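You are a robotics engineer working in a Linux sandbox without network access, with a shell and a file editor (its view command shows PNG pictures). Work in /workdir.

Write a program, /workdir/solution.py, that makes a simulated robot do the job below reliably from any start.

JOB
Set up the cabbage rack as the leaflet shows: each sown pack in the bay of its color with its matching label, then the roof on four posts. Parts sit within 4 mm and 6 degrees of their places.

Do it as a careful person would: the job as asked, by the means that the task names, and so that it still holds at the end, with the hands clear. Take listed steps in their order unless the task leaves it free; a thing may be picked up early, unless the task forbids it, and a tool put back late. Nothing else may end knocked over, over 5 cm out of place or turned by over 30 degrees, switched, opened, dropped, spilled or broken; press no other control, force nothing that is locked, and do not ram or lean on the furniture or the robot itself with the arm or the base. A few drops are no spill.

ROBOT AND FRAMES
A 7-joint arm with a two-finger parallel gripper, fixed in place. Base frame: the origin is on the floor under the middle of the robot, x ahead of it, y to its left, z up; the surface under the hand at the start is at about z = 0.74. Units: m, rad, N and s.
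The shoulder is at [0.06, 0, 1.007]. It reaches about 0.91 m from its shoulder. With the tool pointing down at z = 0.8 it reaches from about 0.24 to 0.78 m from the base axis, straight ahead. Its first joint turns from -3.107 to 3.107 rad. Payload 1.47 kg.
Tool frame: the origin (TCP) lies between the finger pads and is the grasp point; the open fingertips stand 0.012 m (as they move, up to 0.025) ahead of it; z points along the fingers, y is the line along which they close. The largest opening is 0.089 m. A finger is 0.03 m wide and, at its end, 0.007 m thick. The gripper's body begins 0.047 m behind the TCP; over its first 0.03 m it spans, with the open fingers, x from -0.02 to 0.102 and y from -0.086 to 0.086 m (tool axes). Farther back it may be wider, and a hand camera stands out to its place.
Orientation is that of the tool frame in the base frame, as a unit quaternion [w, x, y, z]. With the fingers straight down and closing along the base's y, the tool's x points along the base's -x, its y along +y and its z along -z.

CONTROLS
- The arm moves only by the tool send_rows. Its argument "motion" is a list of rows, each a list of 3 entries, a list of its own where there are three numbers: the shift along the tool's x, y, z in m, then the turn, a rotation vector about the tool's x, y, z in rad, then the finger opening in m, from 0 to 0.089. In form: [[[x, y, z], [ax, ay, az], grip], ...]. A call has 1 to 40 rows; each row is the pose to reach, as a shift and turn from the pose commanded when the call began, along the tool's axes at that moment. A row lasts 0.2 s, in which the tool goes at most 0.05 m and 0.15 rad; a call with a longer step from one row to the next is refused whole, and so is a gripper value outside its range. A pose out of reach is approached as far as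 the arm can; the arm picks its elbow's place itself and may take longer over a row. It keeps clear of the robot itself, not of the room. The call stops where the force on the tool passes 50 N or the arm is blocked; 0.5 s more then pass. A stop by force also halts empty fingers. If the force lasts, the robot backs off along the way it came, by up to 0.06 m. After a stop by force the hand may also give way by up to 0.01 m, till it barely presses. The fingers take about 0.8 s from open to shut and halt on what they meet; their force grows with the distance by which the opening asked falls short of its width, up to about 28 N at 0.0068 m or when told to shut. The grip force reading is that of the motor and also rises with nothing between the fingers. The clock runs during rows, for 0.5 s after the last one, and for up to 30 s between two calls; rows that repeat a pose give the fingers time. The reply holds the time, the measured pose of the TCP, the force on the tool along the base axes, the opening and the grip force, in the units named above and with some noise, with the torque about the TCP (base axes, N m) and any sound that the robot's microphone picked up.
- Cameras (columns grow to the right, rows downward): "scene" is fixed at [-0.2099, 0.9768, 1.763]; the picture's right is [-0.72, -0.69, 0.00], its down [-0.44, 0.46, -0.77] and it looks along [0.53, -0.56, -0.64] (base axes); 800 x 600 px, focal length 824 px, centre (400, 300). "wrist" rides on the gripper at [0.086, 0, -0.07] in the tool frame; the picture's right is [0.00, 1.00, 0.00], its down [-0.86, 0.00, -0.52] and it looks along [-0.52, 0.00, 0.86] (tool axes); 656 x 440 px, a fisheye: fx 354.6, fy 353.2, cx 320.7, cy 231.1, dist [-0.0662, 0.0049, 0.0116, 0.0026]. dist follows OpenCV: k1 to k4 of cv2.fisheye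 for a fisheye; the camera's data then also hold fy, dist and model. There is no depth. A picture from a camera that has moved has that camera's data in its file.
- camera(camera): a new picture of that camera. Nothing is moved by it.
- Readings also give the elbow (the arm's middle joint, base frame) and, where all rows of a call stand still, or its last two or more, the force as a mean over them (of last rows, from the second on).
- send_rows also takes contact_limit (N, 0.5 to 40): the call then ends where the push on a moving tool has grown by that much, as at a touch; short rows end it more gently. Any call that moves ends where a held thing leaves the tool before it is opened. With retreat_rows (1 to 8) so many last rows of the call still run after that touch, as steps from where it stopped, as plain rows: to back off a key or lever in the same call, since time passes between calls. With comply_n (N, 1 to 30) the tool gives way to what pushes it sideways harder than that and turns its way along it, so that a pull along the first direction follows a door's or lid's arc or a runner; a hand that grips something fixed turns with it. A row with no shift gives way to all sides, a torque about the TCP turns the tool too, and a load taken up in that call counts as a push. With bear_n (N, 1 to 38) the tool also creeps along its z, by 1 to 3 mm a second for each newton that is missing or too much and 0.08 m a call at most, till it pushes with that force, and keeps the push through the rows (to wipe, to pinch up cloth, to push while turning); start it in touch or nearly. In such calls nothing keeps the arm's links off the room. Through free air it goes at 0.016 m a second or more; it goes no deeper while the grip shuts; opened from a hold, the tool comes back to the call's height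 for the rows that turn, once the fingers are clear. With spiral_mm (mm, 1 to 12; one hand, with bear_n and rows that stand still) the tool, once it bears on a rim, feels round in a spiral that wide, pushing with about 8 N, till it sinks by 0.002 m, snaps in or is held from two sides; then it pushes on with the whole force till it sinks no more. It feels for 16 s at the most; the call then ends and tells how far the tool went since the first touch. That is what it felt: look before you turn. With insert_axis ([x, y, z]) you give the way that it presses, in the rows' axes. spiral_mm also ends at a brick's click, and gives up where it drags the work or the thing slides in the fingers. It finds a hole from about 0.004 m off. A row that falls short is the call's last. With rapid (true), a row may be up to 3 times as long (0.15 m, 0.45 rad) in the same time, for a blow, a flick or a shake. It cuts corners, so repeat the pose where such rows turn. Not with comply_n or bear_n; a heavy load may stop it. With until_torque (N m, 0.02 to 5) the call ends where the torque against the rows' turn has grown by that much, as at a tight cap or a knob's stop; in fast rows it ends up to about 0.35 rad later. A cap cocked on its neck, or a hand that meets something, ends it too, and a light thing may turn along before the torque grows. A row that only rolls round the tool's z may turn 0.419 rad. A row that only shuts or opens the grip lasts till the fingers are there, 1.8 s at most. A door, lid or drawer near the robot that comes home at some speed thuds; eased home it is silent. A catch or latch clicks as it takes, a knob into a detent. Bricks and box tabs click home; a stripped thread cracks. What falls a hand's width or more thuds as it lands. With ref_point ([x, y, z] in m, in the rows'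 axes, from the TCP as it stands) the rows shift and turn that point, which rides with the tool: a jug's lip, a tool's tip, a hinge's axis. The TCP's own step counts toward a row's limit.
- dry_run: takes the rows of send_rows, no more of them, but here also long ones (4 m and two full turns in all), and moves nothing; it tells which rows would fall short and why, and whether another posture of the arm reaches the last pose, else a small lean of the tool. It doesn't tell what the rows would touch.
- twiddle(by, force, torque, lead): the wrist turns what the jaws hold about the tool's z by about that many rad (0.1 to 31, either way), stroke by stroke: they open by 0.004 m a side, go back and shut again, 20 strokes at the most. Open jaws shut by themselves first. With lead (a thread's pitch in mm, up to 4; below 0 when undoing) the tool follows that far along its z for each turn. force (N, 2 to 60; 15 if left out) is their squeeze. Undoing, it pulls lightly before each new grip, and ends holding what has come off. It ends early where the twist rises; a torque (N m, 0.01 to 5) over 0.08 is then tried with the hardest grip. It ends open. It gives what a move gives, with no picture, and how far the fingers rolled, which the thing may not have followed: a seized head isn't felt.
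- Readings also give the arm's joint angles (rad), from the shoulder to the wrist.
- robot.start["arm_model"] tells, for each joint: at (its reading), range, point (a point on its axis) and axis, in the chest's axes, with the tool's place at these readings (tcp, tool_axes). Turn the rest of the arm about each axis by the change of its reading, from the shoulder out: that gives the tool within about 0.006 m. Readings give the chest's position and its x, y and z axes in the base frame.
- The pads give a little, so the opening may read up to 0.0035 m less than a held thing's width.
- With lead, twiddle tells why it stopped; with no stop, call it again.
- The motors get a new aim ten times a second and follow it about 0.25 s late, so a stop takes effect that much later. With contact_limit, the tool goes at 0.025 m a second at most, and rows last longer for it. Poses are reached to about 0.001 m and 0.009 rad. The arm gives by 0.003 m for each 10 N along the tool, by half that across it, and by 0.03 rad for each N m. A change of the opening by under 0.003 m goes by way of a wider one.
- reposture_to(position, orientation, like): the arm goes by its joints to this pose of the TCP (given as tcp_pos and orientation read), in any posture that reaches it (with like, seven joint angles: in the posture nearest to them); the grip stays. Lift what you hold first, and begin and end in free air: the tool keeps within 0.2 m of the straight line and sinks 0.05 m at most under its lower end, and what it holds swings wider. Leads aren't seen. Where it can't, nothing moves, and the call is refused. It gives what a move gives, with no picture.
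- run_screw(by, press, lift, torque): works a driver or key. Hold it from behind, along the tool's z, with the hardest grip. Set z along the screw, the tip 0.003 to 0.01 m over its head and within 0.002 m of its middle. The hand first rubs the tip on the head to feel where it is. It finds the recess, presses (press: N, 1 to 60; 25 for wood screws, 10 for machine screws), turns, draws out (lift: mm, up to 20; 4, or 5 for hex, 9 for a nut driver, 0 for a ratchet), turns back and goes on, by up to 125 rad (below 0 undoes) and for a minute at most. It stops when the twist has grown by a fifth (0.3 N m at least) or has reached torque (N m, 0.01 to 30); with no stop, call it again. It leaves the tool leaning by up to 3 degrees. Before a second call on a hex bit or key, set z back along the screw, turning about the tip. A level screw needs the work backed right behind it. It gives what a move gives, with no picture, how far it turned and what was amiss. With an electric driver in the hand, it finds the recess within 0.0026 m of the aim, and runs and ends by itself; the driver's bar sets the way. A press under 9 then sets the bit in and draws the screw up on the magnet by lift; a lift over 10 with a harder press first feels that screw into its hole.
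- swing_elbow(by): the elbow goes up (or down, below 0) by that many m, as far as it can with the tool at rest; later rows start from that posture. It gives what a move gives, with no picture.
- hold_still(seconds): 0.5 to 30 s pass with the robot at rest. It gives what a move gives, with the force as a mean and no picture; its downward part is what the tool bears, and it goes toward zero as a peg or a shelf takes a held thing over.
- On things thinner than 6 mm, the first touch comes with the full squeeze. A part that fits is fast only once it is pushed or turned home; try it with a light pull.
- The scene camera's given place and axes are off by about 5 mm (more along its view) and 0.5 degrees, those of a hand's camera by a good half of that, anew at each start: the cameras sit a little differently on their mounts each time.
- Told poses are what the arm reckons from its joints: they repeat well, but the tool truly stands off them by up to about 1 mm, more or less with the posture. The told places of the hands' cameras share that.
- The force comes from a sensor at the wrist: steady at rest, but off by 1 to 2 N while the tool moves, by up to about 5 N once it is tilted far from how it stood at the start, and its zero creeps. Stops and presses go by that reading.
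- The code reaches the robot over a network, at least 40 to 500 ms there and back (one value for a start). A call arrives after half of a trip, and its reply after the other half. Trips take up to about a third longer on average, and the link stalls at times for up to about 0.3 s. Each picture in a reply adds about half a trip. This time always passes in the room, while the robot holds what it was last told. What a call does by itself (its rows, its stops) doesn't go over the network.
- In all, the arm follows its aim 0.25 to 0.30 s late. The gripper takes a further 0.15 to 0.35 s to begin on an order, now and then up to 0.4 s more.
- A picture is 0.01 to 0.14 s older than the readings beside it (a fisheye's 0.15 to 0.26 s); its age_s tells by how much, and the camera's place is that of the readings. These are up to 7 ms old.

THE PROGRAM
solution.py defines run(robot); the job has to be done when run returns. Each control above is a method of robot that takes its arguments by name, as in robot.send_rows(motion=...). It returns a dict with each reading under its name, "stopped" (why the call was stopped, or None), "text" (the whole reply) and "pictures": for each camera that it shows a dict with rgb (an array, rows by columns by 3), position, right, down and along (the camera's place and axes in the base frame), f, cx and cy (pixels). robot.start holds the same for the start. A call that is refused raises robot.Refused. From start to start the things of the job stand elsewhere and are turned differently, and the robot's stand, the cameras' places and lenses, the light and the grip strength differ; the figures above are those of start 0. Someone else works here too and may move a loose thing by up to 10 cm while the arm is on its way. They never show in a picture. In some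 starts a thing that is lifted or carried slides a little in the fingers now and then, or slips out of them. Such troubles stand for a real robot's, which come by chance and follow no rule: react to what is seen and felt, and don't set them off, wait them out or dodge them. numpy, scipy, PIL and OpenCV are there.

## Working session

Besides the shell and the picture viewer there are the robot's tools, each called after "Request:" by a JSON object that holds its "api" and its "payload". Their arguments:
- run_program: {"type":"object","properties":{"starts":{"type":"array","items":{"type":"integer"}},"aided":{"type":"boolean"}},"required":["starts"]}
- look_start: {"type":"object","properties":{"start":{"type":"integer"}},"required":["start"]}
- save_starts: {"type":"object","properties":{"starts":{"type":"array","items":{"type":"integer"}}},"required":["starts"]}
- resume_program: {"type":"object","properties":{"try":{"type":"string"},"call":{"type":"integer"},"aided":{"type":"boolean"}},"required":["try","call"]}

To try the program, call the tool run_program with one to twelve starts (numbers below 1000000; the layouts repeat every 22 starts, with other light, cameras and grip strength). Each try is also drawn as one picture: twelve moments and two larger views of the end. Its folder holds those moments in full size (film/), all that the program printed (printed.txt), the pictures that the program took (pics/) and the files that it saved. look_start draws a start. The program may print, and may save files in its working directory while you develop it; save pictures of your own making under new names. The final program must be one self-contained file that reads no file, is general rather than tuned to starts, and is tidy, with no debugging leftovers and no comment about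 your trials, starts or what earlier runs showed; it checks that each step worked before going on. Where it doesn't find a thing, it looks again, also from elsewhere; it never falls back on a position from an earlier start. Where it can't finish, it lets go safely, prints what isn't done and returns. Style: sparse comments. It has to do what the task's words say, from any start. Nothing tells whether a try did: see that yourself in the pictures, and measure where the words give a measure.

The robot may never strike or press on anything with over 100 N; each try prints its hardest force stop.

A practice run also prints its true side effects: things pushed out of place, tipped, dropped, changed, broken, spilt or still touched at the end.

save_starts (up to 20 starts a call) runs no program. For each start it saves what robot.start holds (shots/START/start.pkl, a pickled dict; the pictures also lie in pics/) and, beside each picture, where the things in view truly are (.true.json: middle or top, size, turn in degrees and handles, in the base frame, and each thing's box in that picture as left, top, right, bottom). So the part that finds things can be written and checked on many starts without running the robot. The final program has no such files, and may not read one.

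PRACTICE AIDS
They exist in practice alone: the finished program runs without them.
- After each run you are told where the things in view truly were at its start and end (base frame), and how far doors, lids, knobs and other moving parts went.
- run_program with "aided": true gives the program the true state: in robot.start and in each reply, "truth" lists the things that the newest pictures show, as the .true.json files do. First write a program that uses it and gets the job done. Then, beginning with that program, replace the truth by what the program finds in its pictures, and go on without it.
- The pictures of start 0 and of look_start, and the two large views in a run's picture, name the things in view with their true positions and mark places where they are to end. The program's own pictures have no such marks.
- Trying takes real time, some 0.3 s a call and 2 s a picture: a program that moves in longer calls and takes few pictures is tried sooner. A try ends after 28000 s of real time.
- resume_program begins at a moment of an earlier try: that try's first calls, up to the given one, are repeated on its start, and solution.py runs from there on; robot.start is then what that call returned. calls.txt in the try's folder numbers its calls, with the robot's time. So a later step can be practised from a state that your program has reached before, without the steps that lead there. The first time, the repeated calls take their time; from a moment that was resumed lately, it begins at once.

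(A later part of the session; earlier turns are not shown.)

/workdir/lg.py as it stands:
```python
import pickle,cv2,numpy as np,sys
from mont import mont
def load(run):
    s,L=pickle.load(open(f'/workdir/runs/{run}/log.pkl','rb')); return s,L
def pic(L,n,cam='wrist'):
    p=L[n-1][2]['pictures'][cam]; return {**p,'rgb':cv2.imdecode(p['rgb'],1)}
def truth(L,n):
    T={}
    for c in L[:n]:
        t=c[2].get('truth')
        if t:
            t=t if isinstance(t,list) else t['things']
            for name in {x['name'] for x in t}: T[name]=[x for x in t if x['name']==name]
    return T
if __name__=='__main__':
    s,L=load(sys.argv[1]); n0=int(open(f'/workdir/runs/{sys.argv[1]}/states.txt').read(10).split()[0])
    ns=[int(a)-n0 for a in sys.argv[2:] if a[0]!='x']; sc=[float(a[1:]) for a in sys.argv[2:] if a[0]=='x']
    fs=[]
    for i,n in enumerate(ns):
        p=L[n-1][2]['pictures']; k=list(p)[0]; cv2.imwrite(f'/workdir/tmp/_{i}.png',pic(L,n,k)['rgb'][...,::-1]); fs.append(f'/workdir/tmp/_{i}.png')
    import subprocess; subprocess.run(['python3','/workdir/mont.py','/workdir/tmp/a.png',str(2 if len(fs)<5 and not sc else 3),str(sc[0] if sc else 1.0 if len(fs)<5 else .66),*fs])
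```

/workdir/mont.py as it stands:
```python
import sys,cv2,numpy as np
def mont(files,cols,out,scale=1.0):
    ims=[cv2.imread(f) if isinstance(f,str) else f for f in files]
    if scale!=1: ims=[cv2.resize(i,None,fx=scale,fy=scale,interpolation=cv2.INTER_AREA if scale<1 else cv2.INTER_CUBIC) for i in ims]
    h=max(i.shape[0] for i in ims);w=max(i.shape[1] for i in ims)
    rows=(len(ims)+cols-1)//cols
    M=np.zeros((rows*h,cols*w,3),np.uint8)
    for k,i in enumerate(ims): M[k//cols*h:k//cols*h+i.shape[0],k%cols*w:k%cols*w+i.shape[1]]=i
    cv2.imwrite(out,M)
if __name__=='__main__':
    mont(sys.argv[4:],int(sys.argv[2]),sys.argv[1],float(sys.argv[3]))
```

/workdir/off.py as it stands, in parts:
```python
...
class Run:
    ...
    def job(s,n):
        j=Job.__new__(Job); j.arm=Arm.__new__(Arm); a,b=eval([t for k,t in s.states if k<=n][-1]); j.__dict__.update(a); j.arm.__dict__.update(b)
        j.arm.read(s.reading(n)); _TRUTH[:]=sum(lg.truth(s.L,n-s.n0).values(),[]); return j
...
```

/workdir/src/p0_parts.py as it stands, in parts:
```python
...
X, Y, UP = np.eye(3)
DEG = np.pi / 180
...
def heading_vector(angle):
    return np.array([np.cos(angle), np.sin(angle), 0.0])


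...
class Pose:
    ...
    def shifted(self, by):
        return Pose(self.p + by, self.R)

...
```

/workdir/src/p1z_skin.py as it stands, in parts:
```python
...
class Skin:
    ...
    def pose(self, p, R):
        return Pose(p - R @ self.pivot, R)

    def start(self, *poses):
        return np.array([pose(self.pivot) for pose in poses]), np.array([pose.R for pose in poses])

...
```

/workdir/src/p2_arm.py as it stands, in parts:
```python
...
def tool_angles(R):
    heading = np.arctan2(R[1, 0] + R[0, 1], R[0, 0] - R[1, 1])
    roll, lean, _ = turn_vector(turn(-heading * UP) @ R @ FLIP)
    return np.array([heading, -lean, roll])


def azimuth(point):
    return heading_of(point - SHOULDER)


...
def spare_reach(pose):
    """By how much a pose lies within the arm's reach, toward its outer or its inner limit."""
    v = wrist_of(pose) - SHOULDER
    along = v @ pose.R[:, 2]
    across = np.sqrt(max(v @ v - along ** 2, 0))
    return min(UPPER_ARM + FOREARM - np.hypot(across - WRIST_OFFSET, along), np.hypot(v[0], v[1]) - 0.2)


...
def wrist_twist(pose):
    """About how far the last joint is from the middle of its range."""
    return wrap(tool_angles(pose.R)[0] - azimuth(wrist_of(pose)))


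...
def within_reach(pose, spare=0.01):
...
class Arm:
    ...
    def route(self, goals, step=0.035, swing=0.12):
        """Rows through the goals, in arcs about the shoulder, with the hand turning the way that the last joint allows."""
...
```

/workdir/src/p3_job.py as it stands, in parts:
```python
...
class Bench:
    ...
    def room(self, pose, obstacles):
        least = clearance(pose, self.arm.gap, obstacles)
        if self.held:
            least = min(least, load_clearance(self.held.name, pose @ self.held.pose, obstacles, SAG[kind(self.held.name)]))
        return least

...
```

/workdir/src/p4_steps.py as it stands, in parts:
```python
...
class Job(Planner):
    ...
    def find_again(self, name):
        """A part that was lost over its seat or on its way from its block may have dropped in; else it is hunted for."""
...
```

```bash
cd /workdir && cat > tmp/t163.py <<'E'
from off import *
from off import _NOTES
import sys
R=Run('042_start163'); j=R.job(186); arm=j.arm
print(arm.joints, arm.pose.p, tool_angles(arm.pose.R)/DEG, wrist_twist(arm.pose), spare_reach(arm.pose))
def trav(goal):
    print('goal',goal.p, tool_angles(goal.R)/DEG, spare_reach(goal), wrist_twist(goal))
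    obstacles=j.obstacles(); start=arm.aim; high=max(start.p[2],goal.p[2])
    for height, inward in [(None, 0)] + [(high + up, inward) for up in (0, 0.06,  0.15, 0.22) for inward in (0, 0.08)]:
        goals=[goal]
        if height is not None:
            over = [within_reach(pose.shifted((height - pose.p[2]) * UP), min(0.01, spare_reach(pose))) for pose in (start, goal)]
            drawn = [within_reach(pose.shifted(-inward * heading_vector(azimuth(pose.p)))) for pose in over]
            goals = [over[0], *(drawn if inward else []), over[1], goal]
        poses=arm.route(goals,.015,.12)
        k=np.argmin([spare_reach(p) for p in poses])
        print(height,inward,len(poses),round(min(spare_reach(p) for p in poses),4),round(min(j.room(p,obstacles) for p in poses),4), k, poses[k].p.round(3), (tool_angles(poses[k].R)/DEG).round())
    raise SystemExit
j.travel=trav
arm.set_grip=lambda g:None
j.find_again('green label')
E
cp tmp/t163.py t163.py; python t163.py; rm t163.py
```

```text
[-1.756 -0.623 -0.426  2.969  0.721  1.541 -2.412] [ 0.1675 -0.1773  0.9396] [ 3.47561947 68.88052003  0.2262836 ] 2.1990829580669935 0.027737624152782997
goal [0.46626351 0.02435634 0.99107247] [ 3.43089479e+00  2.40000000e+01 -4.83150666e-17] 0.10652901043691893 0.0
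None 0 33 -0.0219 0.03 13 [ 0.307 -0.156  0.961] [ 3. 50.  0.]
0.9910724666604992 0 38 -0.0219 0.03 17 [ 0.307 -0.156  0.991] [ 3. 50.  0.]
0.9910724666604992 0.08 46 -0.076 0.03 25 [ 0.273 -0.106  0.991] [ 3. 44.  0.]
1.0510724666604991 0 45 -0.0219 0.03 21 [ 0.307 -0.156  1.051] [ 3. 50.  0.]
1.0510724666604991 0.08 53 -0.076 0.03 29 [ 0.273 -0.106  1.051] [ 3. 44.  0.]
1.1410724666604992 0 58 -0.0219 0.03 27 [ 0.307 -0.156  1.141] [ 3. 50.  0.]
1.1410724666604992 0.08 66 -0.076 0.03 35 [ 0.273 -0.106  1.141] [ 3. 44.  0.]
1.2110724666604993 0 67 -0.0219 0.03 32 [ 0.307 -0.156  1.211] [ 3. 50.  0.]
1.2110724666604993 0.08 75 -0.076 0.03 40 [ 0.273 -0.106  1.211] [ 3. 44.  0.]
```

```bash
cd /workdir && grep -n -E 'STEP|SABO|SETBACK|LOST|STOP|nudge|hunted|plan |tight' runs/042_start158/notes.txt | tail -48 | cut -c1-200
```

```text
283:444 918s STEP carry
284:445 923s    STOP None [0.619 0.193 0.916] [0.617 0.193 0.909] [-1.5 -2.4 10.6] 0.002 [0.281 0.452 0.068 1.58 -0.042 1.1 2.08]
285:445 923s SETBACK the arm was stopped on its way
286:447 926s    STOP None [0.617 0.193 0.949] [0.619 0.194 0.956] [0.4 0.1 0] 0.002 [0.279 0.426 0.068 1.53 -0.033 1.19 2.07]
287:448 926s STEP carry
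289:452 929s STEP carry
291:457 942s    STOP None [0.483 -0.0059 0.909] [0.486 -0.0046 0.915] [0.1 0.9 0.1] 0.002 [-0.223 -0.075 0.208 2.3 0.016 0.93 -2.29]
292:457 942s SETBACK the arm was stopped on its way
294:460 944s STEP carry
296:464 952s STEP carry
303:476 975s STEP pick ['yellow label']
304:476 975s    plan yellow label 0 0.004 [0 0 93] [2.88 0 0] 0.022 False
307:483 991s STEP carry
308:484 995s    STOP None [0.601 0.0785 0.938] [0.599 0.079 0.927] [0.4 -3.6 16.4] 0.022 [-0.38 0.319 0.599 1.78 -0.218 1.09 0.438]
309:484 995s SETBACK the arm was stopped on its way
310:486 998s    STOP None [0.598 0.08 0.966] [0.601 0.0789 0.978] [0 0.1 -0.3] 0.022 [-0.384 0.29 0.604 1.74 -0.178 1.17 0.412]
311:488 999s STEP carry
313:492 1005s STEP carry
317:496 1015s    STOP None [0.548 0.0731 1.09] [0.55 0.0717 1.1] [0.8 0.5 0.3] 0.022 [-0.438 -0.305 0.513 2.09 0.222 0.916 -0.162]
318:496 1015s SETBACK the arm was stopped on its way
319:498 1016s STEP carry
321:502 1020s STEP carry
322:503 1023s    STOP None [0.597 0.0795 0.935] [0.594 0.0789 0.928] [-0.7 -2.5 10.2] 0.022 [-0.59 0.108 0.777 2.16 -0.335 0.597 0.586]
323:503 1023s SETBACK the arm was stopped on its way
324:505 1026s    STOP None [0.595 0.0798 0.968] [0.596 0.0798 0.975] [0.7 0.9 -0.1] 0.022 [-0.604 0.04 0.787 2.12 -0.211 0.684 0.485]
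325:506 1026s STEP carry
327:510 1029s STEP carry
332:520 1047s STEP find_again yellow label
337:535 1077s    hunted yellow label 0.673 [0.563 0.357 0.741] [-0 -1 -0] T[2.1 0.9 0.0 y0.4 t90]
338:535 1077s STEP pick ['yellow label']
339:535 1077s    plan yellow label 1 0.004 [-0 -31.8 77.3] [39.4 12 0] 0.022 True
342:544 1095s STEP carry
346:552 1106s STEP pick ['yellow label']
347:552 1106s    plan yellow label 0 0.004 [0 -33.3 85.3] [-10.3 -24 0] 0.022 True
350:560 1121s STEP carry
355:563 1129s    STOP stopped in row 4: the held thing left the tool; the commanded pose is now the measured one [0.614 0.078 0.908] [0.615 0.0772 0.907] [0.4 0.2 0.4] 0.016 [-0.433 0.164 0.674 2.41 -
356:563 1129s SETBACK the arm was stopped on its way
357:564 1130s LOST yellow label [0.642 0.0732 0.826]
358:566 1131s STEP find_again yellow label
365:583 1156s    hunted yellow label 0.433 [0.705 0.0346 0.741] [0 -1 0] T[1.5 0.6 0.0 y0.8 t90]
366:583 1156s STEP pick ['yellow label']
367:583 1156s    nudge yellow label [0.714 0.0348 0.769] [63 20 15] True [-0 -0.045 0]
369:589 1174s    STOP None [0.715 -0.0018 0.786] [0.718 0.0008 0.794] [0.8 0.5 0.3] 0 [-0.29 0.984 0.258 1.13 0.218 1.18 -1.33]
370:591 1177s STEP find_again yellow label
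372:600 1190s    hunted yellow label 0.537 [0.705 -0.0075 0.741] [-0 1 -0] T[2.0 0.5 0.0 y0.3 t90]
373:600 1190s STEP pick ['yellow label']
374:600 1190s    plan yellow label 1 0.002 [0 33 20.6] [96.3 20 -0] 0.022 True
377:608 1211s STEP carry
```

```bash
cd /workdir && cat src/p3z_plan.py
```

```text
# ---------------------------------------------------------------- grasps

# A grip: the lines along which the fingers may close, the width there, the opening asked for, and places for the pads.
Grip = collections.namedtuple('Grip', 'axes width squeeze points')
GRIPS = {'pack': [Grip((X, -X), 0.042, 0.0, lattice(0, (0, -0.02, 0.02, -0.034, 0.034, -0.046, 0.046), 0.045)),
                  Grip((UP, -UP), 0.058, 0.0, lattice(0, (-0.0205, 0.0205, -0.046, 0.046), 0.029))],
         'label': [Grip((Y, -Y), 0.002, 0.0, lattice(0, 0, (0.062, 0.075, 0.088, 0.04, 0.02))),
                   Grip((X, -X), 0.022, 0.016, lattice(0, 0, (0.08, 0.088, 0.07, 0.055, 0.04, 0.025)))],
         'post': [Grip(circle(1, 0, 24), 0.016, 0.0, lattice(0, 0, (0.152, 0.166, 0.135, 0.115, 0.09, 0.06, 0.177, 0.035, 0.012)))],
         'roof': [Grip((X, -X), 0.02, 0.0, lattice(0, (0, -0.03, 0.03), 0.0265))]}

# A socket: its depth, how near to its floor counts as in, the turns that fit, how far before it the part waits,
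# and the forces that stop the part at the rim and further down.
Socket = collections.namedtuple('Socket', 'depth home turns before rim touch')
SOCKETS = {'pack': Socket(0.03, 0.022, (0,), 0.0, 4, 5), 'label': Socket(0.036, 0.028, (0, 180), 0.043, 4, 3),
           'post': Socket(0.03, 0.022, range(0, 360, 15), 0.022, 12, 8), 'roof': Socket(0.021, 0.005, (0, 180), 0.0, 4, 6)}
Grasp = collections.namedtuple('Grasp', 'name hand grip width touch askew')
LET_GO = collections.defaultdict(float, label=0.015, post=0.006)
HOVER, LIFT, PAD, OVER_FLOOR = 0.026, 0.046, 0.012, 0.005


def backed(hand, by):
    return hand.shifted(-by * hand.R[:, 2])


def lean_of(R):
    return np.arctan2(R[2, 0], -R[2, 2])


def held_blind(name, inhand):
    """Whether the hand's camera sees only a bare wall of a held pack, which tells nothing of its pose."""
    return name in PACKS and inhand.local(CAMERA_AT)[2] < PACK_SIZE[2] + 0.015


def grasps(name, pose, up, seating):
    """Grasps on a part, best first, that leave the hand above it when its direction `up` is turned upward."""
    what, options = kind(name), []
    surface, righting = pose(SHAPES[what]), turn_between(pose.R @ up, UP)
    liked = 16 * DEG if what == 'post' else 0
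    for grip in GRIPS[what]:
        places = [((y / 0.012) ** 2 or 1.5 * k, pose((x, y, z))) for k, (x, y, z) in enumerate(grip.points)]
        slants = range(-42, 43, 6) if what == 'pack' and not seating else (0,)
        for axis in (pose.R @ axis for axis in grip.axes if abs(axis @ up) < 0.6 and abs(pose.R[2] @ axis) < 0.75):
            level = [unit(axis * (1, 1, 0))] if what == 'label' and not seating and abs(axis[2]) > 0.1 else []
            for y, lean, slant in itertools.product([axis] + level, range(-68, 69, 4), slants):
                down = unit(y * y[2] - UP)
                R = np.array([np.cross(y, down), y, down]).T @ turn(lean * DEG * Y) @ turn(slant * DEG * X)
                later, askew = righting @ R, round(np.arccos(min(1, R[:, 1] @ axis)) / DEG)
                if max(R[2, 2], later[2, 2]) < -0.37:
                    twist = abs(wrap(heading_of(R[:, 0]) - azimuth(pose.p)))
                    cost = 0.15 * np.hypot(lean_of(R) - liked, lean_of(later) - liked) + 0.04 * twist + 0.3 * abs(y[2])
                    cost += 0.5 * max(0, -lean_of(later)) * (what == 'label' and pose.tilt > 1)
                    options += [(cost / DEG + askew + worse, R, grip, point, askew) for worse, point in places]
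    for _, R, grip, point, askew in sorted(options, key=lambda option: option[0]):
        tip, width = fingertip(grip.width), grip.width
        hand = Pose(point - (tip - PAD) * R[:, 2], R)
        if spare_reach(hand) < -0.01:
            continue
        points = hand.local(surface)
        if askew:
            between = points[(abs(points[:, 0]) < 0.016) & (points[:, 2] < tip), 1]
            hand, width = hand.shifted((between.max() + between.min()) / 2 * R[:, 1]), np.ptp(between)
            grip = grip._replace(squeeze=grip.squeeze * width / grip.width)
        floor = surface[np.hypot(*(surface - point)[:, :2].T) < 0.03, 2].min()
        if seating and what == 'pack' and pose.tilt < 20 * DEG:
            floor += SOCKETS[what].depth - 0.002
        floor += 0.0095 * (what == 'roof')
        rise = floor + OVER_FLOOR - hand(lattice((-0.016, 0.016), 0, tip))[:, 2].min()
        # Fingertips that stand flat on the bench ride up over a label; their corners catch it.
        if width < OPEN - 0.008 and (what != 'label' or rise < 0.006 or abs(lean_of(R)) > 10 * DEG):
            yield Grasp(name, hand.shifted(max(rise, 0) * UP), grip, width, rise > 0 and name in LABELS + POSTS, askew > 0)


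def access(hand, width, obstacles, surface=NOTHING):
    """The room that there is to come to a grasp or to leave it, and the opening for that."""
    best = (-1.0, OPEN)
    for play in (0.024, 0.017, 0.011, 0.0055) if clearance(hand, width, obstacles) > 0.0015 else ():
        opening = min(OPEN, width + play)
        if play / 2 > best[0] and clearance(hand, opening, surface) > 0.001:
            rooms = [clearance(backed(hand, by), opening, obstacles) for by in (0, 0.02, 0.045, 0.075)]
            best = max(best, (min((opening - width) / 2, *rooms), opening))
    return best


def standoff(hand, surface):
    """How far back the hand is well clear of a part."""
    return next((by for by in np.arange(0.04, 0.11, 0.01) if clearance(backed(hand, by), 0.0, surface) > 0.018), 0.11)


def resting(name, inhand, up, point, heading):
    """The pose in which a held part rests on the bench at a point, with the hand turned to a heading."""
    R = turn_between(up, UP)
    R = turn((heading - tool_angles(R @ inhand.R.T)[0]) * UP) @ R
    return on_bench(name, Pose(point - R @ centre_of(name), R))


def nearest_rests(ups, upward):
    return sorted((up for up in ups if up @ upward > -0.3), key=lambda up: -up @ upward)[:2]


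class Planner(Bench):
    """Chooses how to take a part and where to bring it: stage 0 is its seat, the others are the groups of RESTS."""

    def __init__(self, robot):
        super().__init__(robot)
        self.failed = []

    def seat(self, name):
        """What carries a part in the end, and the part's pose there."""
        if name in LABELS:
            carrier, where = colour_of(name) + ' pack', [0, SLOT_Y, SLOT_FLOOR]
        elif name in PACKS:
            carrier, where = 'rack', [(self.bays[name] - 2) * BAY_PITCH, 0, RACK_FLOOR]
        elif name in POSTS:
            holes = self.holes()
            carrier, where = 'rack', [*HOLES[holes[name] if name in holes else min({0, 1, 2, 3} - set(holes.values()))], RACK_FLOOR]
        else:
            carrier, where = 'rack', [0, 0, RACK_FLOOR + POST_SHAFT]
        return carrier, self.at[carrier] @ Pose(where)

    def way_in(self, name, inhand, width, obstacles, like):
        """The seat, turned to suit a hand that now has the pose `like`, if the hand can bring the part there."""
        if held_blind(name, inhand):
            return None
        socket, seat = SOCKETS[kind(name)], self.seat(name)[1]
        now = wrist_twist(like)

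        def effort(turned):
            twist = wrist_twist(turned @ inhand.inverse())
            return abs(twist) + 0.5 * abs(twist - now) + (name in LABELS) * turned.angle(seat)

        for seat in sorted((Pose(seat.p, seat.R @ turn(angle * DEG * UP)) for angle in socket.turns), key=effort)[:11]:
            hand = seat @ inhand.inverse()
            over = hand.shifted((socket.depth + HOVER) * UP)
            twist = np.pi if hand.R[:, 2] @ heading_vector(azimuth(hand.p)) > 0.55 else 2.3
            if (comfortable(hand, twist) and comfortable(over, twist) and clearance(over, width, obstacles) > 0.008
                    and access(hand, width, obstacles)[0] > 0):
                return seat

    def can_take(self, grasp, pose, obstacles, room):
        """The opening for a grasp, if the hand can get there and lift the part."""
        hand = grasp.hand
        if (comfortable(hand) and comfortable(hand.shifted(LIFT * UP)) and comfortable(backed(hand, 0.07))
                and not any(hand.distance(other) < 0.012 and hand.angle(other) < 10 * DEG for other in self.failed)):
            left, opening = access(hand, grasp.width, obstacles, pose(SHAPES[kind(grasp.name)]))
            if left > room and clearance(hand.shifted(LIFT / 2 * UP), grasp.width, obstacles) > 0.001:
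                return opening

    def plan(self, name, pose, stage, room, seconds=2.5):
        """The best grasp from which a part at that pose can be brought to a stage."""
        obstacles = self.obstacles(name)
        for up in nearest_rests(RESTS[kind(name)][stage - 1], pose.R[2]) if stage else [UP]:
            for grasp in timely(grasps(name, pose, up, stage == 0), seconds):
                inhand = grasp.hand.inverse() @ pose
                if not comfortable(grasp.hand, bend=WELL_BENT if room > 0.003 else -1.0) or clearance(grasp.hand, grasp.width, NOTHING) < room:
                    continue
                if stage:
                    hand = resting(name, inhand, up, SHOULDER + 0.55 * X, np.pi / 3) @ inhand.inverse()
                    if not comfortable(hand) or clearance(hand, grasp.width, NOTHING) < 0.004 - LET_GO[kind(name)]:
                        continue
                if self.can_take(grasp, pose, obstacles, room) and (stage or self.way_in(name, inhand, grasp.width, obstacles, grasp.hand)):
                    return grasp

    def choose(self, names):
        """The grasp on one of the parts that brings it farthest."""
        for stage, room, name in itertools.product(range(4), (0.004, 0.002), names):
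            grasp = stage <= len(RESTS[kind(name)]) and self.plan(name, self.at[name], stage, room)
            if grasp:
                note('   plan', name, stage, room, self.at[name].local(grasp.hand.p) * 1000, tool_angles(grasp.hand.R) / DEG, grasp.width, grasp.touch)  # DEV
                return grasp

    def free_place(self):
        """Where to set the held part down, in a way that lets the next grasp bring it farther if there is one."""
        name, inhand, _ = self.held
        obstacles, here, shape = self.obstacles(), self.load.p, SHAPES[kind(name)][::7]
        around = cKDTree(obstacles[:, :2])
        points = [SHOULDER + r * heading_vector(side * DEG) for r in (0.4, 0.46, 0.52, 0.58, 0.64) for side in range(-80, 81, 5)]
        options = [(point, twist) for point in points if self.on_ground([point]) and around.query(point[:2])[0] > 0.035
                   for twist in range(-165, 166, 15)]
        options.sort(key=lambda option: np.hypot(*(option[0] - here)[:2]) + 0.001 * abs(option[1]))
        for stage, ups in enumerate(RESTS[kind(name)] + [[self.load.R[2]]], 1):
            for up, (room, foresee) in itertools.product(nearest_rests(ups, -inhand.R[2])[:1], ((0.03, True), (0.012, True), (0.012, False))):
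                misses = collections.Counter()
                for point, twist in timely(options, 12):
                    if misses[twist] > 1:
                        continue
                    place = resting(name, inhand, up, point, azimuth(point) + twist * DEG)
                    short = max(0, -0.002 - clearance(place @ inhand.inverse(), self.arm.gap, NOTHING))
                    hand = (place @ inhand.inverse()).shifted((0.004 + short) * UP)
                    if short > LET_GO[kind(name)]:
                        break
                    ways = hand, hand.shifted(HOVER * UP), backed(hand, 0.06)
                    if (all(comfortable(at, bend=WELL_BENT if room > 0.02 else -1.0) for at in ways)
                            and around.query(place(shape)[:, :2])[0].min() > room and self.on_ground(place(shape[::5]))
                            and access(hand, self.arm.gap, obstacles)[0] > 0.002):
                        if not foresee or any(self.plan(name, place, earlier, 0.004, 0.6) for earlier in range(min(stage, len(RESTS[kind(name)])))):
                            note('   free place', stage, room, foresee, twist, place.p)  # DEV
                            return place
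                        misses[twist] += 1
        raise Setback('no free place for the ' + name)

    def apart(self, name, other):
        return box_distance(self.at[other], corners_of(SIZES[kind(other)])[None], self.at[name](SHAPES[kind(name)]))

    def ways_out(self, name):
        """Shifts that would bring a part into the open, best first, each with how far under its top to push it."""
        pose, obstacles = self.at[name], self.obstacles(name)
        surface = pose(SHAPES[kind(name)])
        walls = cKDTree(obstacles[obstacles[:, 2] > surface[:, 2].min() + 0.005, :2])

        def freedom(by):
            return np.minimum(walls.query((surface[::5] + by)[:, :2])[0], 0.04).mean()

        def depth(by):
            return min(box_distance(self.at[other], corners_of(SIZES[kind(other)])[None], surface + by) for other in STANDING
                       if other != name and other in self.at)

        def merit(by):
            hemmed = min(0, *(freedom(share * by) - min(freedom(0), 0.03) for share in (0.25, 0.5, 0.75)))
            jammed = min(0, *(depth(share * by) - min(depth(0), 0) + 0.003 for share in (0.25, 0.5, 1)))
            remote = max(0, abs(radius(pose(centre_of(name)) + by) - 0.52) - 0.12)
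            return freedom(by) + 5 * hemmed + 20 * jammed - 0.3 * remote - 0.08 * np.linalg.norm(by)

        far = self.apart(name, 'roof') > 0.01
        shifts = sorted([*circle(0.045, 0, 12), *circle(0.11, 0, 12 * far)], key=lambda by: -merit(by))[:4]
        ways = list(itertools.product(shifts, (0.03, 0.011, 0)))
        if name in POSTS:
            # A post rolls out from under a finger.
            ways.sort(key=lambda way: not way[1])
        if name in PACKS and 25 * DEG < pose.tilt < 70 * DEG and abs(pose.R[2, 0]) > abs(pose.R[2, 1]):
            # A pack that is wedged in a bay comes out over the wall that it leans on.
            ways.insert(0, (0.028 * unit(pose.R[:, 2] * (1, 1, 0)), 0))
        return ways

    def plan_nudge(self, name):
        """The hand's pose with shut fingers behind a part or else on top of it, whether it is on top, and the shift."""
        pose, obstacles = self.at[name], self.obstacles(name)
        surface = pose(SHAPES[kind(name)])
        lengthwise = (surface - pose(centre_of(name))) @ pose.R[:, np.argmax(SIZES[kind(name)])]
        alongs = (0, 0.04, -0.04, 0.07, -0.07, 0.092, -0.092) if name in POSTS else (0, 0.02, -0.02, 0.04, -0.04)
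        outward = surface @ heading_vector(azimuth(pose.p))
        sections = [surface[abs(lengthwise - along) < 0.005] for along in alongs] + [surface[outward < outward.min() + by] for by in (0.03, 0.015)]
        for (by, depth), section in itertools.product(self.ways_out(name), sections):
            top = section[:, 2].max()
            point = np.r_[section[section[:, 2] > top - 0.004, :2].mean(axis=0), top - depth]
            if depth and point[2] < section[:, 2].min() + 0.004:
                continue
            for lean, roll, twist in itertools.product((0, 20, 40, 56), (0, 15, -15), (0, 30, -30, 60, -60, 90, -90)):
                R = tool(azimuth(point) + twist * DEG, lean * DEG, roll * DEG)
                hands = (Pose(point - R @ (-0.014 * np.sign(lean), 0, fingertip(0)) - back * unit(by), R) for back in span(0, 0.1, 0.006))
                hands = filter(comfortable, hands)
                hand = next((hand for hand in hands if not depth or min(
                    clearance(hand.shifted(up * UP), 0.0, surface) for up in (0.001, 0.015)) > 0.004), None)
                if hand and not any(hand.distance(other) < 0.012 for other in self.failed):
                    way = (hand.shifted(shift + 0.006 * (not depth) * UP) for shift in (0 * by, by / 2, by, 0.04 * UP))
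                    if all(comfortable(at) and clearance(at, 0.0, obstacles) > 0.003 for at in way):
                        return hand, not depth, by
        raise Setback('the %s cannot be got at' % name)
```

```bash
cd /workdir && sed -n '150,400p' runs/042_start158/notes.txt | cut -c1-170 | grep -v -E 'own edges|measure label block|measure post block' | head -175
```

```text
232 443s    STOP sabotage [0.583 -0.0363 0.908] [0.583 -0.0361 0.908] [0.2 0.6 0.2] 0 [-0.686 0.298 0.675 1.91 -0.22 1.01 1.8]
232 443s SETBACK the arm was stopped on its way
233 444s LOST purple label [0.583 -0.0363 0.834]
235 445s STEP find_again purple label
237 450s    seated purple label 0.104 [0.0449 2.11 -1.01] 0.103 True T[-202.4 -178.2 -24.0 y14.0 t90]!tilt0
239 452s    seated purple label 0.25 [0.491 1.52 0.148] 1.66 True T[-203.0 -178.6 -22.9 y13.7 t90]!tilt2
242 458s    hunt purple label 0.492 [0.598 0.0074 0.789] [-0.85 0.316 -0.422] T[7.1 7.4 -29.7 y-30.3 t90]!tilt115
248 465s    measure rack 0 0.804 0.873 [2.16 -0.124 0.0001] -0.297 T[3.4 0.8 0.0 y-0.6 t0]
248 465s    hunted purple label 0.256 [0.594 -0.0087 0.787] [-0.339 -0.058 0.939] T[3.1 -8.7 -31.9 y1.6 t90]!tilt20
250 471s    hunt purple label 0.54 [0.606 0.0234 0.789] [-0.636 -0.104 -0.765] T[15.0 23.4 -29.5 y3.6 t90]!tilt140
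256 479s    measure rack 0 0.763 0.935 [0.705 -0.223 0.0001] -0.289 T[3.2 0.7 0.0 y-0.6 t0]
256 479s    hunted purple label 0.026 [0.609 0.0104 0.767] [0.928 -0.122 -0.353] T[18.2 10.4 -52.1 y-3.8 t90]!tilt111
258 485s    hunt purple label 0.815 [0.532 0.0326 0.85] [-0.005 0.57 0.822] T[-59.3 32.6 30.9 y-87.4 t90]!tilt35
264 494s    measure rack 0 0.765 0.819 [0.509 -0.173 0.0001] -0.328 T[2.8 0.7 0.0 y-0.6 t0]
264 494s    searched post block 1.79 [-1.62 0.715 0.0001]
264 494s    hunted purple label 0.00483 [0.611 0.0462 0.769] [0.227 0.813 -0.536] T[19.6 46.2 -50.4 y46.1 t90]!tilt122
266 501s    hunt purple label 0.0815 [0.63 0.021 0.775] [-0.369 0.677 -0.636] T[39.4 21.0 -43.7 y-18.5 t90]!tilt129
268 506s    hunt purple label 0.291 [0.612 0.032 0.788] [-0.177 -0.252 -0.951] T[20.9 32.0 -30.6 y-0.5 t90]!tilt162
274 515s    searched post block 1.79 [0.744 -7.59 -0]
274 515s    measure rack 0 0.767 0.919 [1.09 -0.668 0.0001] -0.348 T[2.9 0.3 0.0 y-0.6 t0]
274 515s    hunted purple label 0.00472 [0.603 0.0303 0.761] [0.758 -0.552 0.346] T[12.3 30.3 -58.3 y46.9 t90]!tilt70
276 522s    hunt purple label 0 [0.534 -0.0455 0.754] [-0.112 0.952 0.287] T[-56.9 -45.5 -64.7 y-82.9 t90]!tilt73
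278 527s    hunt purple label 0 [0.363 0.292 0.74] [-0 1 -0] T[-227.9 292.4 -79.5 y60.9 t90]
280 535s    hunt purple label 0 [0.374 -0.219 0.745] [-0.0739 0.992 0.106] T[-216.5 -218.7 -73.9 y-70.3 t90]!tilt84
280 535s STEP pick ['green label', 'yellow label', 'purple label']
280 535s    nudge purple label [0.596 -0.0117 0.837] [29.3 -0 15] True [0.11 0 0]
283 548s    confirm purple label 0.043 [3.71 1.08 0] T[4.9 -7.8 -31.9 y7.9 t90]!tilt20
283 548s STEP find_again purple label
286 554s    hunt purple label 0.567 [0.596 0.0021 0.789] [-0.853 0.234 -0.466] T[5.3 2.1 -29.6 y-20.0 t90]!tilt118
292 561s    measure rack 0 0.81 0.869 [1.39 -0.0282 0.0001] -0.34 T[3.3 0.4 0.0 y-0.6 t0]
292 561s    hunted purple label 0.302 [0.594 -0.0076 0.787] [0.315 0.0453 0.948] T[2.8 -7.6 -31.6 y3.0 t90]!tilt19
294 566s    hunt purple label 0.401 [0.607 0.0223 0.788] [0.734 0.102 -0.671] T[16.1 22.3 -30.5 y4.4 t90]!tilt132
300 575s    searched post block 1.73 [1.16 5.91 -0]
300 575s    measure rack 0 0.766 0.917 [0.443 0.137 -0] -0.293 T[2.9 0.7 0.0 y-0.6 t0]
300 575s    hunted purple label 0.226 [0.594 -0.0113 0.786] [0.379 0.0658 0.923] T[3.4 -11.3 -32.7 y3.1 t90]!tilt23
302 582s    hunt purple label 0.122 [0.611 -0.0012 0.79] [-0.888 -0.239 -0.393] T[20.2 -1.2 -29.1 y51.8 t90]!tilt113
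304 587s    hunt purple label 0.182 [0.61 0.0159 0.793] [-0.863 0.228 -0.451] T[18.7 15.9 -26.3 y-10.7 t90]!tilt117
306 592s    hunt purple label 0.157 [0.512 0 0.786] [0.77 0.138 -0.624] T[-79.2 0.0 -33.4 y-64.4 t90]!tilt129
308 596s    hunt purple label 0.237 [0.608 0.0529 0.789] [-0.74 -0.0345 -0.672] T[16.5 52.9 -29.8 y1.7 t90]!tilt132
314 604s    measure rack 0 0.79 0.81 [0.48 -0.145 0] -0.199 T[2.2 0.8 0.0 y-0.5 t0]
314 604s    hunted purple label 0 [0.583 0.0054 0.755] [-0.0589 0.949 0.309] T[-8.2 5.4 -63.8 y-54.9 t90]!tilt72
316 611s    hunt purple label 0 [0.366 0.293 0.742] [0.169 -0.986 -0.0043] T[-224.6 293.1 -77.4 y60.9 t90]
318 619s    hunt purple label 0 [0.472 -0.0669 0.749] [-0.459 -0.883 -0.0927] T[-119.3 -66.9 -69.9 y-16.8 t90]!tilt95
318 619s STEP pick ['green label', 'yellow label', 'purple label']
318 619s    nudge purple label [0.585 -0.0192 0.839] [29.3 56 15] True [0.11 0 0]
321 634s    confirm purple label 0 [0 0 0] T[2.8 -7.6 -31.6 y3.0 t90]!tilt19
321 634s STEP find_again purple label
324 640s    hunt purple label 0.551 [0.593 0.0397 0.791] [-0.903 0.283 -0.324] T[2.4 39.7 -28.0 y-33.6 t90]!tilt109
326 645s    reposture [-0.031 0.101 0.021 1.4 -0.005 1.6 0.003]
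332 652s    measure rack 0 0.756 0.791 [0.234 -0.258 0.0001] 0.00177 T[2.3 0.6 0.0 y-0.4 t0]
332 652s    searched post block 1.74 [0.669 6.25 -0]
332 652s    hunted purple label 0.32 [0.592 -0.0051 0.787] [0.299 -0.0048 0.954] T[0.5 -5.1 -31.6 y1.9 t90]!tilt17
334 658s    hunt purple label 0.246 [0.607 0.056 0.782] [-0.83 0.137 -0.542] T[16.3 56.0 -36.8 y-13.1 t90]!tilt123
340 667s    measure rack 0 0.786 0.806 [-0.128 0.166 -0.0001] 0.0176 T[2.1 0.9 0.0 y-0.4 t0]
340 667s    searched post block 1.68 [1.77 10.2 0]
340 667s    hunted purple label 0.0149 [0.586 0.0558 0.762] [-0.102 0.893 -0.439] T[-4.6 55.8 -56.5 y-12.3 t90]!tilt116
342 674s    hunt purple label 0.269 [0.594 0.0009 0.816] [-0.998 0.0566 0.0172] T[3.0 0.9 -3.1 y78.8 t90]
348 684s    searched post block 1.77 [-1.88 -12.2 0]
348 684s    measure rack 0 0.786 0.871 [2.02 -1.02 0.0005] -0.323 T[4.0 0.0 0.0 y-0.7 t0]
348 684s    hunted purple label 0.168 [0.593 0.0003 0.818] [-0.999 0.0251 0.0254] T[2.4 0.3 -0.7 y50.2 t90]
350 691s    hunt purple label 0.0413 [0.585 0.0592 0.773] [-0.862 -0.124 -0.491] T[-6.1 59.2 -45.9 y17.3 t90]!tilt119
352 696s    hunt purple label 0.127 [0.513 -0.0002 0.785] [0.637 0.189 -0.748] T[-77.5 -0.2 -33.6 y-58.8 t90]!tilt138
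354 700s    hunt purple label 0 [0.567 -0.0079 0.756] [0.0696 0.943 -0.325] T[-24.5 -7.9 -62.5 y58.9 t90]!tilt109
356 705s    hunt purple label 0 [0.386 0.271 0.761] [-0.112 -0.898 0.425] T[-205.0 271.2 -57.9 y-3.9 t90]!tilt65
358 713s    hunt purple label 0 [0.375 -0.218 0.749] [-0.185 -0.966 0.18] T[-215.6 -218.1 -69.8 y-81.7 t90]!tilt80
358 713s STEP pick ['green label', 'yellow label', 'purple label']
358 713s    nudge purple label [0.599 -0.0004 0.858] [60.3 0 15] True [0.11 0 0]
361 726s    confirm purple label 0.327 [2.85 4.76 0] T[1.9 -0.1 -31.6 y7.7 t90]!tilt17
363 736s    STOP None [0.71 -0.0013 0.819] [0.711 -0.0009 0.855] [0.7 0.6 2.6] 0 [0.08 1.08 -0.3 0.803 0.374 1.52 -1.21]
366 740s STEP find_again purple label
369 746s    hunt purple label 0.913 [0.681 -0.0446 0.741] [-0 1 0] T[1.6 1.4 0.0 y-0.0 t90]
375 755s    measure rack 0 0.42 0.654 [0.148 0.3 0.0004] -0.295 T[3.2 0.4 0.0 y-0.7 t0]
375 755s    searched rack 0.49 [-0.846 0.212 -0.0007]
375 755s    hunted purple label 0.917 [0.68 -0.0449 0.741] [0 1 0] T[1.5 1.1 0.0 y-0.3 t90]
375 755s STEP pick ['green label', 'yellow label', 'purple label']
375 755s    nudge purple label [0.678 -0.0471 0.767] [-4.35 -0 0] True [0.0225 -0.039 0]
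378 764s    confirm purple label 0.698 [-0.849 0.353 0] T[0.8 1.4 0.0 y-0.5 t90]
381 772s    STOP None [0.696 -0.0789 0.782] [0.7 -0.0765 0.792] [0.2 0.3 -0.8] 0 [0.145 0.833 -0.37 1.42 0.335 0.955 -0.232]
383 775s STEP find_again purple label
386 780s    hunt purple label 0.898 [0.704 -0.0811 0.741] [0 1 -0] T[2.5 0.9 0.0 y-0.3 t90]
392 788s    hunted purple label 0.894 [0.703 -0.081 0.741] [0 1 0] T[2.0 1.0 0.0 y-0.4 t90]
392 788s STEP pick ['green label', 'yellow label', 'purple label']
392 788s    plan purple label 1 0.004 [0 31.8 52.3] [95.6 12 0] 0.022 True
395 798s    confirm purple label 0.643 [0.0522 -0.0037 0] T[1.9 1.0 0.0 y-0.1 t90]
400 807s    gripped purple label 0.022 [0.1 0.4 2.7] [0.171 -0.0476 -4.28]
401 809s STEP carry
401 809s    free place 1 0.03 True 60 [0.454 -0.19 0.741]
406 820s    lowered [0.0273 -0.709 0.0565] [0.6 0.4 0.1] 0.022
409 824s    confirm purple label 0.761 [1.65 -0.234 0] T[2.7 0.6 -0.0 y-0.7 t90]
409 824s STEP pick ['green label', 'yellow label', 'purple label']
409 824s    plan purple label 0 0.004 [0 33.7 86.9] [-140 32 0] 0.022 True
413 836s    confirm purple label 0.769 [-1.07 -0.248 0] T[1.6 0.4 -0.0 y-0.7 t90]
417 844s    gripped purple label 0.022 [0 0.4 -0.1] [-0.461 -0.399 -4.78]
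418 846s STEP carry
421 863s    held label by edges [0.883 0.806] [8.18 -1.08 -0.499] 5.07 T[-2.7 0.1 2.1 y0.5 t5]!tilt0 T[1.2 -0.1 1.4 y0.5 t5]
421 863s    measure rack 0 0.262 0.467 [0.63 -0.469 -0.0001] 0.139 T[3.7 -0.3 0.0 y-0.3 t0]
421 863s    searched rack 0.235 [29.1 136 -0.0012]
423 872s    measure rack 0 0.593 0.835 [-0.828 0.857 0.0001] 0.0109 T[2.2 1.0 0.0 y-0.4 t0]
423 872s STEP carry
425 881s    held label by edges [0.911 0.76] [0.0498 -0.369 -0.0541] 0.419 T[1.9 0.4 1.8 y0.6 t1] T[2.0 0.3 1.7 y0.6 t1]
425 881s    measure rack 0 0.293 0.51 [1.9 -1.19 0.0007] -0.851 T[4.0 -0.2 0.0 y-1.2 t0]
425 881s    searched rack 0.283 [2.03 0.215 -0.0004]
425 881s    seated purple pack 0.938 [1.69 -1.45 1.02] 0.111 True T[2.7 -0.2 1.0 y-0.2 t0]
431 892s    lowered [0.48 0.0319 0.196] [0.2 0.3 0.6] 0.0212
435 901s    reposture [-0.058 0.099 -0.014 1.4 0.002 1.6 0.002]
437 903s    seated purple label 0.787 [-0.478 -0.963 0.768] 0.69 True T[1.5 0.2 1.8 y0.8 t0]
437 903s STEP pick ['green label', 'yellow label']
437 903s    plan green label 0 0.004 [0 -0 75] [-87 -0 0] 0.002 False
443 916s    gripped green label 0.002 [0.1 0.5 0.1] [-0.181 -0.795 0.4]
444 918s STEP carry
445 923s    STOP None [0.619 0.193 0.916] [0.617 0.193 0.909] [-1.5 -2.4 10.6] 0.002 [0.281 0.452 0.068 1.58 -0.042 1.1 2.08]
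445 923s SETBACK the arm was stopped on its way
447 926s    STOP None [0.617 0.193 0.949] [0.619 0.194 0.956] [0.4 0.1 0] 0.002 [0.279 0.426 0.068 1.53 -0.033 1.19 2.07]
448 926s STEP carry
452 929s    shown 0.613 [2.8 -0.66 0.229 0.0299 5.38 -0.565] 0.936 [0.141 0.436 -0.0016] [0.079 0.128 0.179] T[1.1 -0.2 -0.3 y0.3 t2]!tilt0 T[1.4 0.0 -0.3 y0.2 t2]!tilt0
452 929s STEP carry
455 933s    held label -12 T[0.7 -1.0 -0.4 y-0.2 t2]!tilt0
457 942s    STOP None [0.483 -0.0059 0.909] [0.486 -0.0046 0.915] [0.1 0.9 0.1] 0.002 [-0.223 -0.075 0.208 2.3 0.016 0.93 -2.29]
457 942s SETBACK the arm was stopped on its way
460 944s STEP carry
464 952s    shown 0.644 [2.3 -1.34 0.103 -0.449 5.28 -1.77] 0.849 [1.19 0.475 1.14] [0.135 3.37 0.207] T[1.1 -0.4 1.2 y-0.1 t2]!tilt0 T[0.2 1.1 2.3 y-0.3 t2]
464 952s STEP carry
466 956s    held label 0 T[1.5 0.2 1.9 y-0.2 t1]
466 956s    measure rack 0 0.577 0.72 [2.12 0.149 -0.0001] 0.33 T[4.2 1.1 0.0 y0.0 t0]
466 956s    seated green pack 0.92 [-0.68 1.9 0.0889] 0.532 True T[1.4 1.1 0.1 y-0.2 t0]
472 967s    lowered [0.154 -0.497 4.79] [0.3 0.7 0.5] 0.002
476 975s    seated green label 0.694 [-0.243 -0.677 0.323] 0.85 True T[0.5 0.3 0.4 y0.4 t0]
476 975s STEP pick ['yellow label']
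476 975s    plan yellow label 0 0.004 [0 0 93] [2.88 0 0] 0.022 False
482 989s    gripped yellow label 0.022 [0.5 0.3 0.2] [-0.534 0.759 -0.2]
483 991s STEP carry
484 995s    STOP None [0.601 0.0785 0.938] [0.599 0.079 0.927] [0.4 -3.6 16.4] 0.022 [-0.38 0.319 0.599 1.78 -0.218 1.09 0.438]
484 995s SETBACK the arm was stopped on its way
486 998s    STOP None [0.598 0.08 0.966] [0.601 0.0789 0.978] [0 0.1 -0.3] 0.022 [-0.384 0.29 0.604 1.74 -0.178 1.17 0.412]
488 999s STEP carry
492 1005s    shown 0.564 [1.56 1.2 -1.09 2.16 5.75 7.09] -0.378 [1.25 -14.6 -0.0688] [-0.567 -8.58 -0.172] T[-2.2 3.7 -1.8 y-8.7 t10]!tilt0 T[2.9 -1.3 -2.5 y-8.5 t10]!til
492 1005s STEP carry
495 1012s    held label by edges [0.186 0.59] [-27.7 4.43 0.832] 18.6 T[7.2 -1.2 -3.6 y-9.5 t19]!tilt1 T[-4.2 0.8 -5.4 y-9.1 t19]
495 1012s    measure rack 0 0.463 0.689 [0.699 0.362 -0.0007] 0.326 T[1.9 0.3 0.0 y-0.2 t0]
495 1012s    searched rack 0.458 [0.698 0.36 -0.0019]
496 1015s    STOP None [0.548 0.0731 1.09] [0.55 0.0717 1.1] [0.8 0.5 0.3] 0.022 [-0.438 -0.305 0.513 2.09 0.222 0.916 -0.162]
496 1015s SETBACK the arm was stopped on its way
498 1016s STEP carry
502 1020s    shown 0.575 [1.49 1.29 -1.42 2.27 5.76 6.97] 0.562 [-0.257 0.704 1.99] [-0.126 -0.305 -0.334] T[-1.3 2.1 -6.5 y-9.8 t1] T[-0.4 1.6 -4.5 y-9.5 t1]
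502 1020s STEP carry
503 1023s    STOP None [0.597 0.0795 0.935] [0.594 0.0789 0.928] [-0.7 -2.5 10.2] 0.022 [-0.59 0.108 0.777 2.16 -0.335 0.597 0.586]
503 1023s SETBACK the arm was stopped on its way
505 1026s    STOP None [0.595 0.0798 0.968] [0.596 0.0798 0.975] [0.7 0.9 -0.1] 0.022 [-0.604 0.04 0.787 2.12 -0.211 0.684 0.485]
506 1026s STEP carry
510 1029s    shown 0.556 [1.6 1.04 -1.67 2.07 5.66 7.14] -0.346 [0.902 0.48 0.974] [-0.47 -0.171 -0.456] T[0.5 1.9 -4.4 y-9.4 t1] T[0.6 1.2 -3.4 y-9.2 t1]
510 1029s STEP carry
512 1034s    reposture [0.185 0.101 0.035 1.4 -0.002 1.6 0.005]
512 1034s    free place 3 0.03 True 0 [0.523 0.324 0.74]
517 1043s    lowered [-0.534 -0.527 -3.87] [0.6 0.3 0.4] 0.022
520 1047s    confirm yellow label -0.239 [4.48 2.76 0] T[-21.4 -20.6 47.1 y-3.4 t90]!tilt17
520 1047s STEP find_again yellow label
522 1053s    seated yellow label 0.104 [0.0004 2.2 -1.06] 0.108 True T[-168.6 -601.3 53.9 y-36.0 t90]!tilt0
524 1056s    seated yellow label 0.153 [0.001 -1.16 0.0496] 1.2 True T[-171.9 -601.5 55.0 y-35.9 t90]!tilt1
527 1063s    reposture [-0.787 0.099 -0.056 1.4 0.005 1.6 -0.003]
529 1069s    hunt yellow label 0.62 [0.564 0.357 0.741] [-0 -1 0] T[2.8 1.0 0.0 y-0.2 t90]
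535 1077s    hunted yellow label 0.673 [0.563 0.357 0.741] [-0 -1 -0] T[2.1 0.9 0.0 y0.4 t90]
535 1077s STEP pick ['yellow label']
535 1077s    plan yellow label 1 0.004 [-0 -31.8 77.3] [39.4 12 0] 0.022 True
538 1084s    confirm yellow label 0.778 [-0.616 -0.75 0] T[1.5 0.1 0.0 y0.3 t90]
543 1093s    gripped yellow label 0.022 [0.9 0.5 2.7] [0.653 0.584 -4.28]
544 1095s STEP carry
544 1095s    free place 1 0.03 True -45 [0.486 0.341 0.741]
549 1103s    lowered [0.289 0.0439 -0.148] [0.6 0.1 0.5] 0.022
552 1106s    confirm yellow label 0.834 [0.773 0.991 0] T[1.8 0.4 -0.0 y-0.3 t90]
552 1106s STEP pick ['yellow label']
552 1106s    plan yellow label 0 0.004 [0 -33.3 85.3] [-10.3 -24 0] 0.022 True
554 1109s    confirm yellow label 0.385 [-1.37 -0.431 0] T[0.6 0.5 -0.0 y0.3 t90]
559 1119s    gripped yellow label 0.022 [0.2 0.1 3.2] [-0.037 -0.139 -4.55]
560 1121s STEP carry
562 1127s    held label by edges [1 0.974] [-7.26 0.0204 1.38] 5.78 T[4.9 -0.2 0.5 y-0.2 t6]!tilt0 T[2.5 -0.6 1.7 y-0.3 t6]
```

```bash
cd /workdir && ls runs/042_start158/ runs/042_start158/film | head -40; python lg.py 042_start158 242 292 361 369 375 421
```

```text
runs/042_start158/:
calls.txt
film
film.png
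log.pkl
notes.txt
pics
printed.txt
solution.py
states.txt

runs/042_start158/film:
00_0s.png
01_50s.png
02_97s.png
03_163s.png
04_258s.png
05_398s.png
06_667s.png
07_835s.png
08_934s.png
09_1005s.png
10_1029s.png
11_1230s.png
```

View /workdir/tmp/a.png

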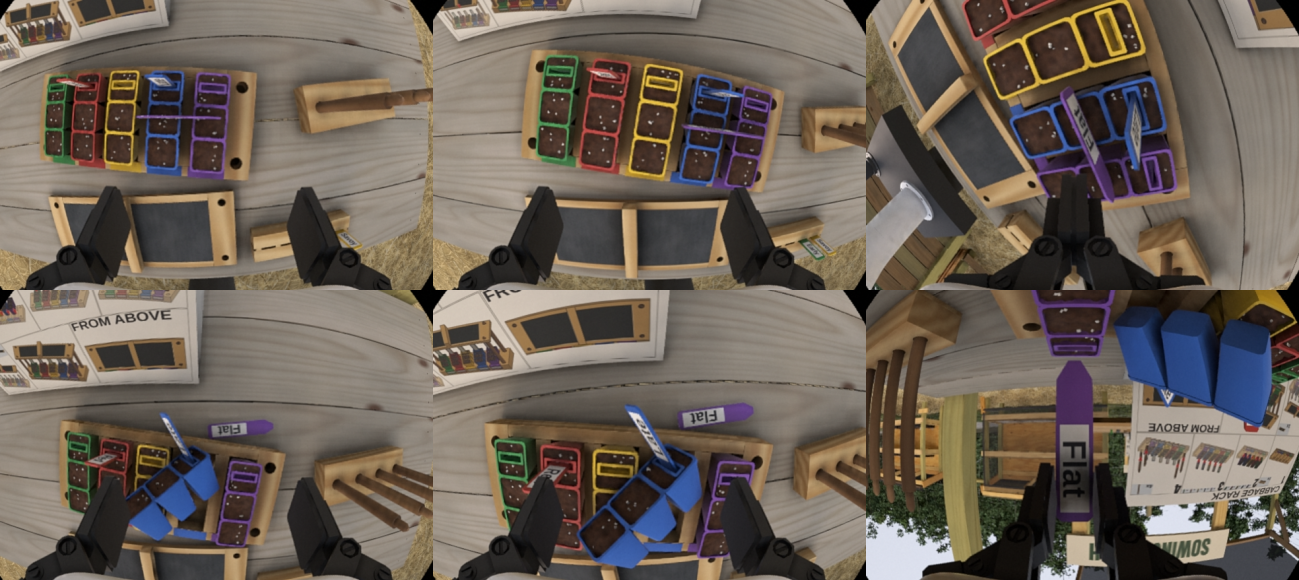

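```bash
cd /workdir && tail -32 runs/042_start156/notes.txt | cut -c1-190; ls runs/042_start156/film | tail -2
```

```text
490 924s    measure roof 0 0.338 0.718 [-0.035 -6.48 -0] -0.126 T[-6.5 -7.5 -1.0 y1.3 t173]!tilt0
490 924s    searched roof 0.554 [-0.0353 -6.46 -0]
490 924s STEP find_again roof
493 929s    hunt roof 0.831 [0.482 0.16 0.762] [-0 0 1] T[0.3 5.7 15.4 y0.8 t173]!tilt0
499 936s    hunted roof 0.87 [0.511 0.143 0.952] [-0.906 -0.25 0.342] T[28.0 -0.6 197.7 y-20.4 t173]!tilt70
499 936s STEP pick ['roof']
499 936s SETBACK the roof cannot be got at
502 941s STEP find_again roof
504 943s    hunt roof 0.836 [0.483 0.16 0.76] [-0 0 1] T[0.6 6.1 13.1 y0.4 t173]!tilt0
510 950s    hunted roof 0.955 [0.568 0.143 0.955] [0.875 0.379 0.302] T[83.1 -0.9 200.6 y-28.6 t173]!tilt72
510 950s STEP pick ['roof']
510 950s SETBACK the roof cannot be got at
513 956s STEP find_again roof
515 958s    hunt roof 0.825 [0.481 0.16 0.761] [0 -0 1] T[-0.8 6.3 14.4 y1.8 t173]!tilt0
521 965s    hunted roof 0.993 [0.578 0.135 0.975] [0.897 -0.42 -0.14] T[101.0 -29.0 215.6 y-37.4 t173]!tilt98
521 965s STEP pick ['roof']
521 965s SETBACK the roof cannot be got at
524 971s STEP find_again roof
526 973s    hunt roof 0.836 [0.482 0.16 0.76] [0 -0 1] T[-0.3 5.5 12.9 y1.3 t173]!tilt0
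532 980s    hunted roof 0.827 [0.481 0.155 0.761] [-0.0843 -0.0194 0.996] T[-0.6 -0.0 13.8 y0.5 t173]!tilt5
532 980s STEP pick ['roof']
532 980s    plan roof 0 0.004 [-0 -0.253 39.5] [-9.5 -0 4.83] 0.02 False
535 988s    confirm roof 0.806 [-1.89 1.04 0] T[-2.4 1.0 13.8 y0.6 t173]!tilt5
538 993s    gripped roof 0 [-0.1 -0.3 -0.2] [0.0745 -0.0123 -0.21]
540 997s SETBACK the fingers missed the roof
543 999s STEP find_again roof
546 1004s    hunt roof 0.846 [0.482 0.159 0.756] [0 0 1] T[0.1 4.9 9.5 y0.4 t173]!tilt0
552 1012s    hunted roof 0.998 [0.512 0.248 0.941] [-0.926 0.331 -0.179] T[20.5 89.2 181.4 y61.3 t173]!tilt100
552 1012s STEP pick ['roof']
552 1012s SETBACK the roof cannot be got at
556 1019s rss 269 real 1.34e+03
556 1019s cpu 64.3
10_872s.png
11_1019s.png
```

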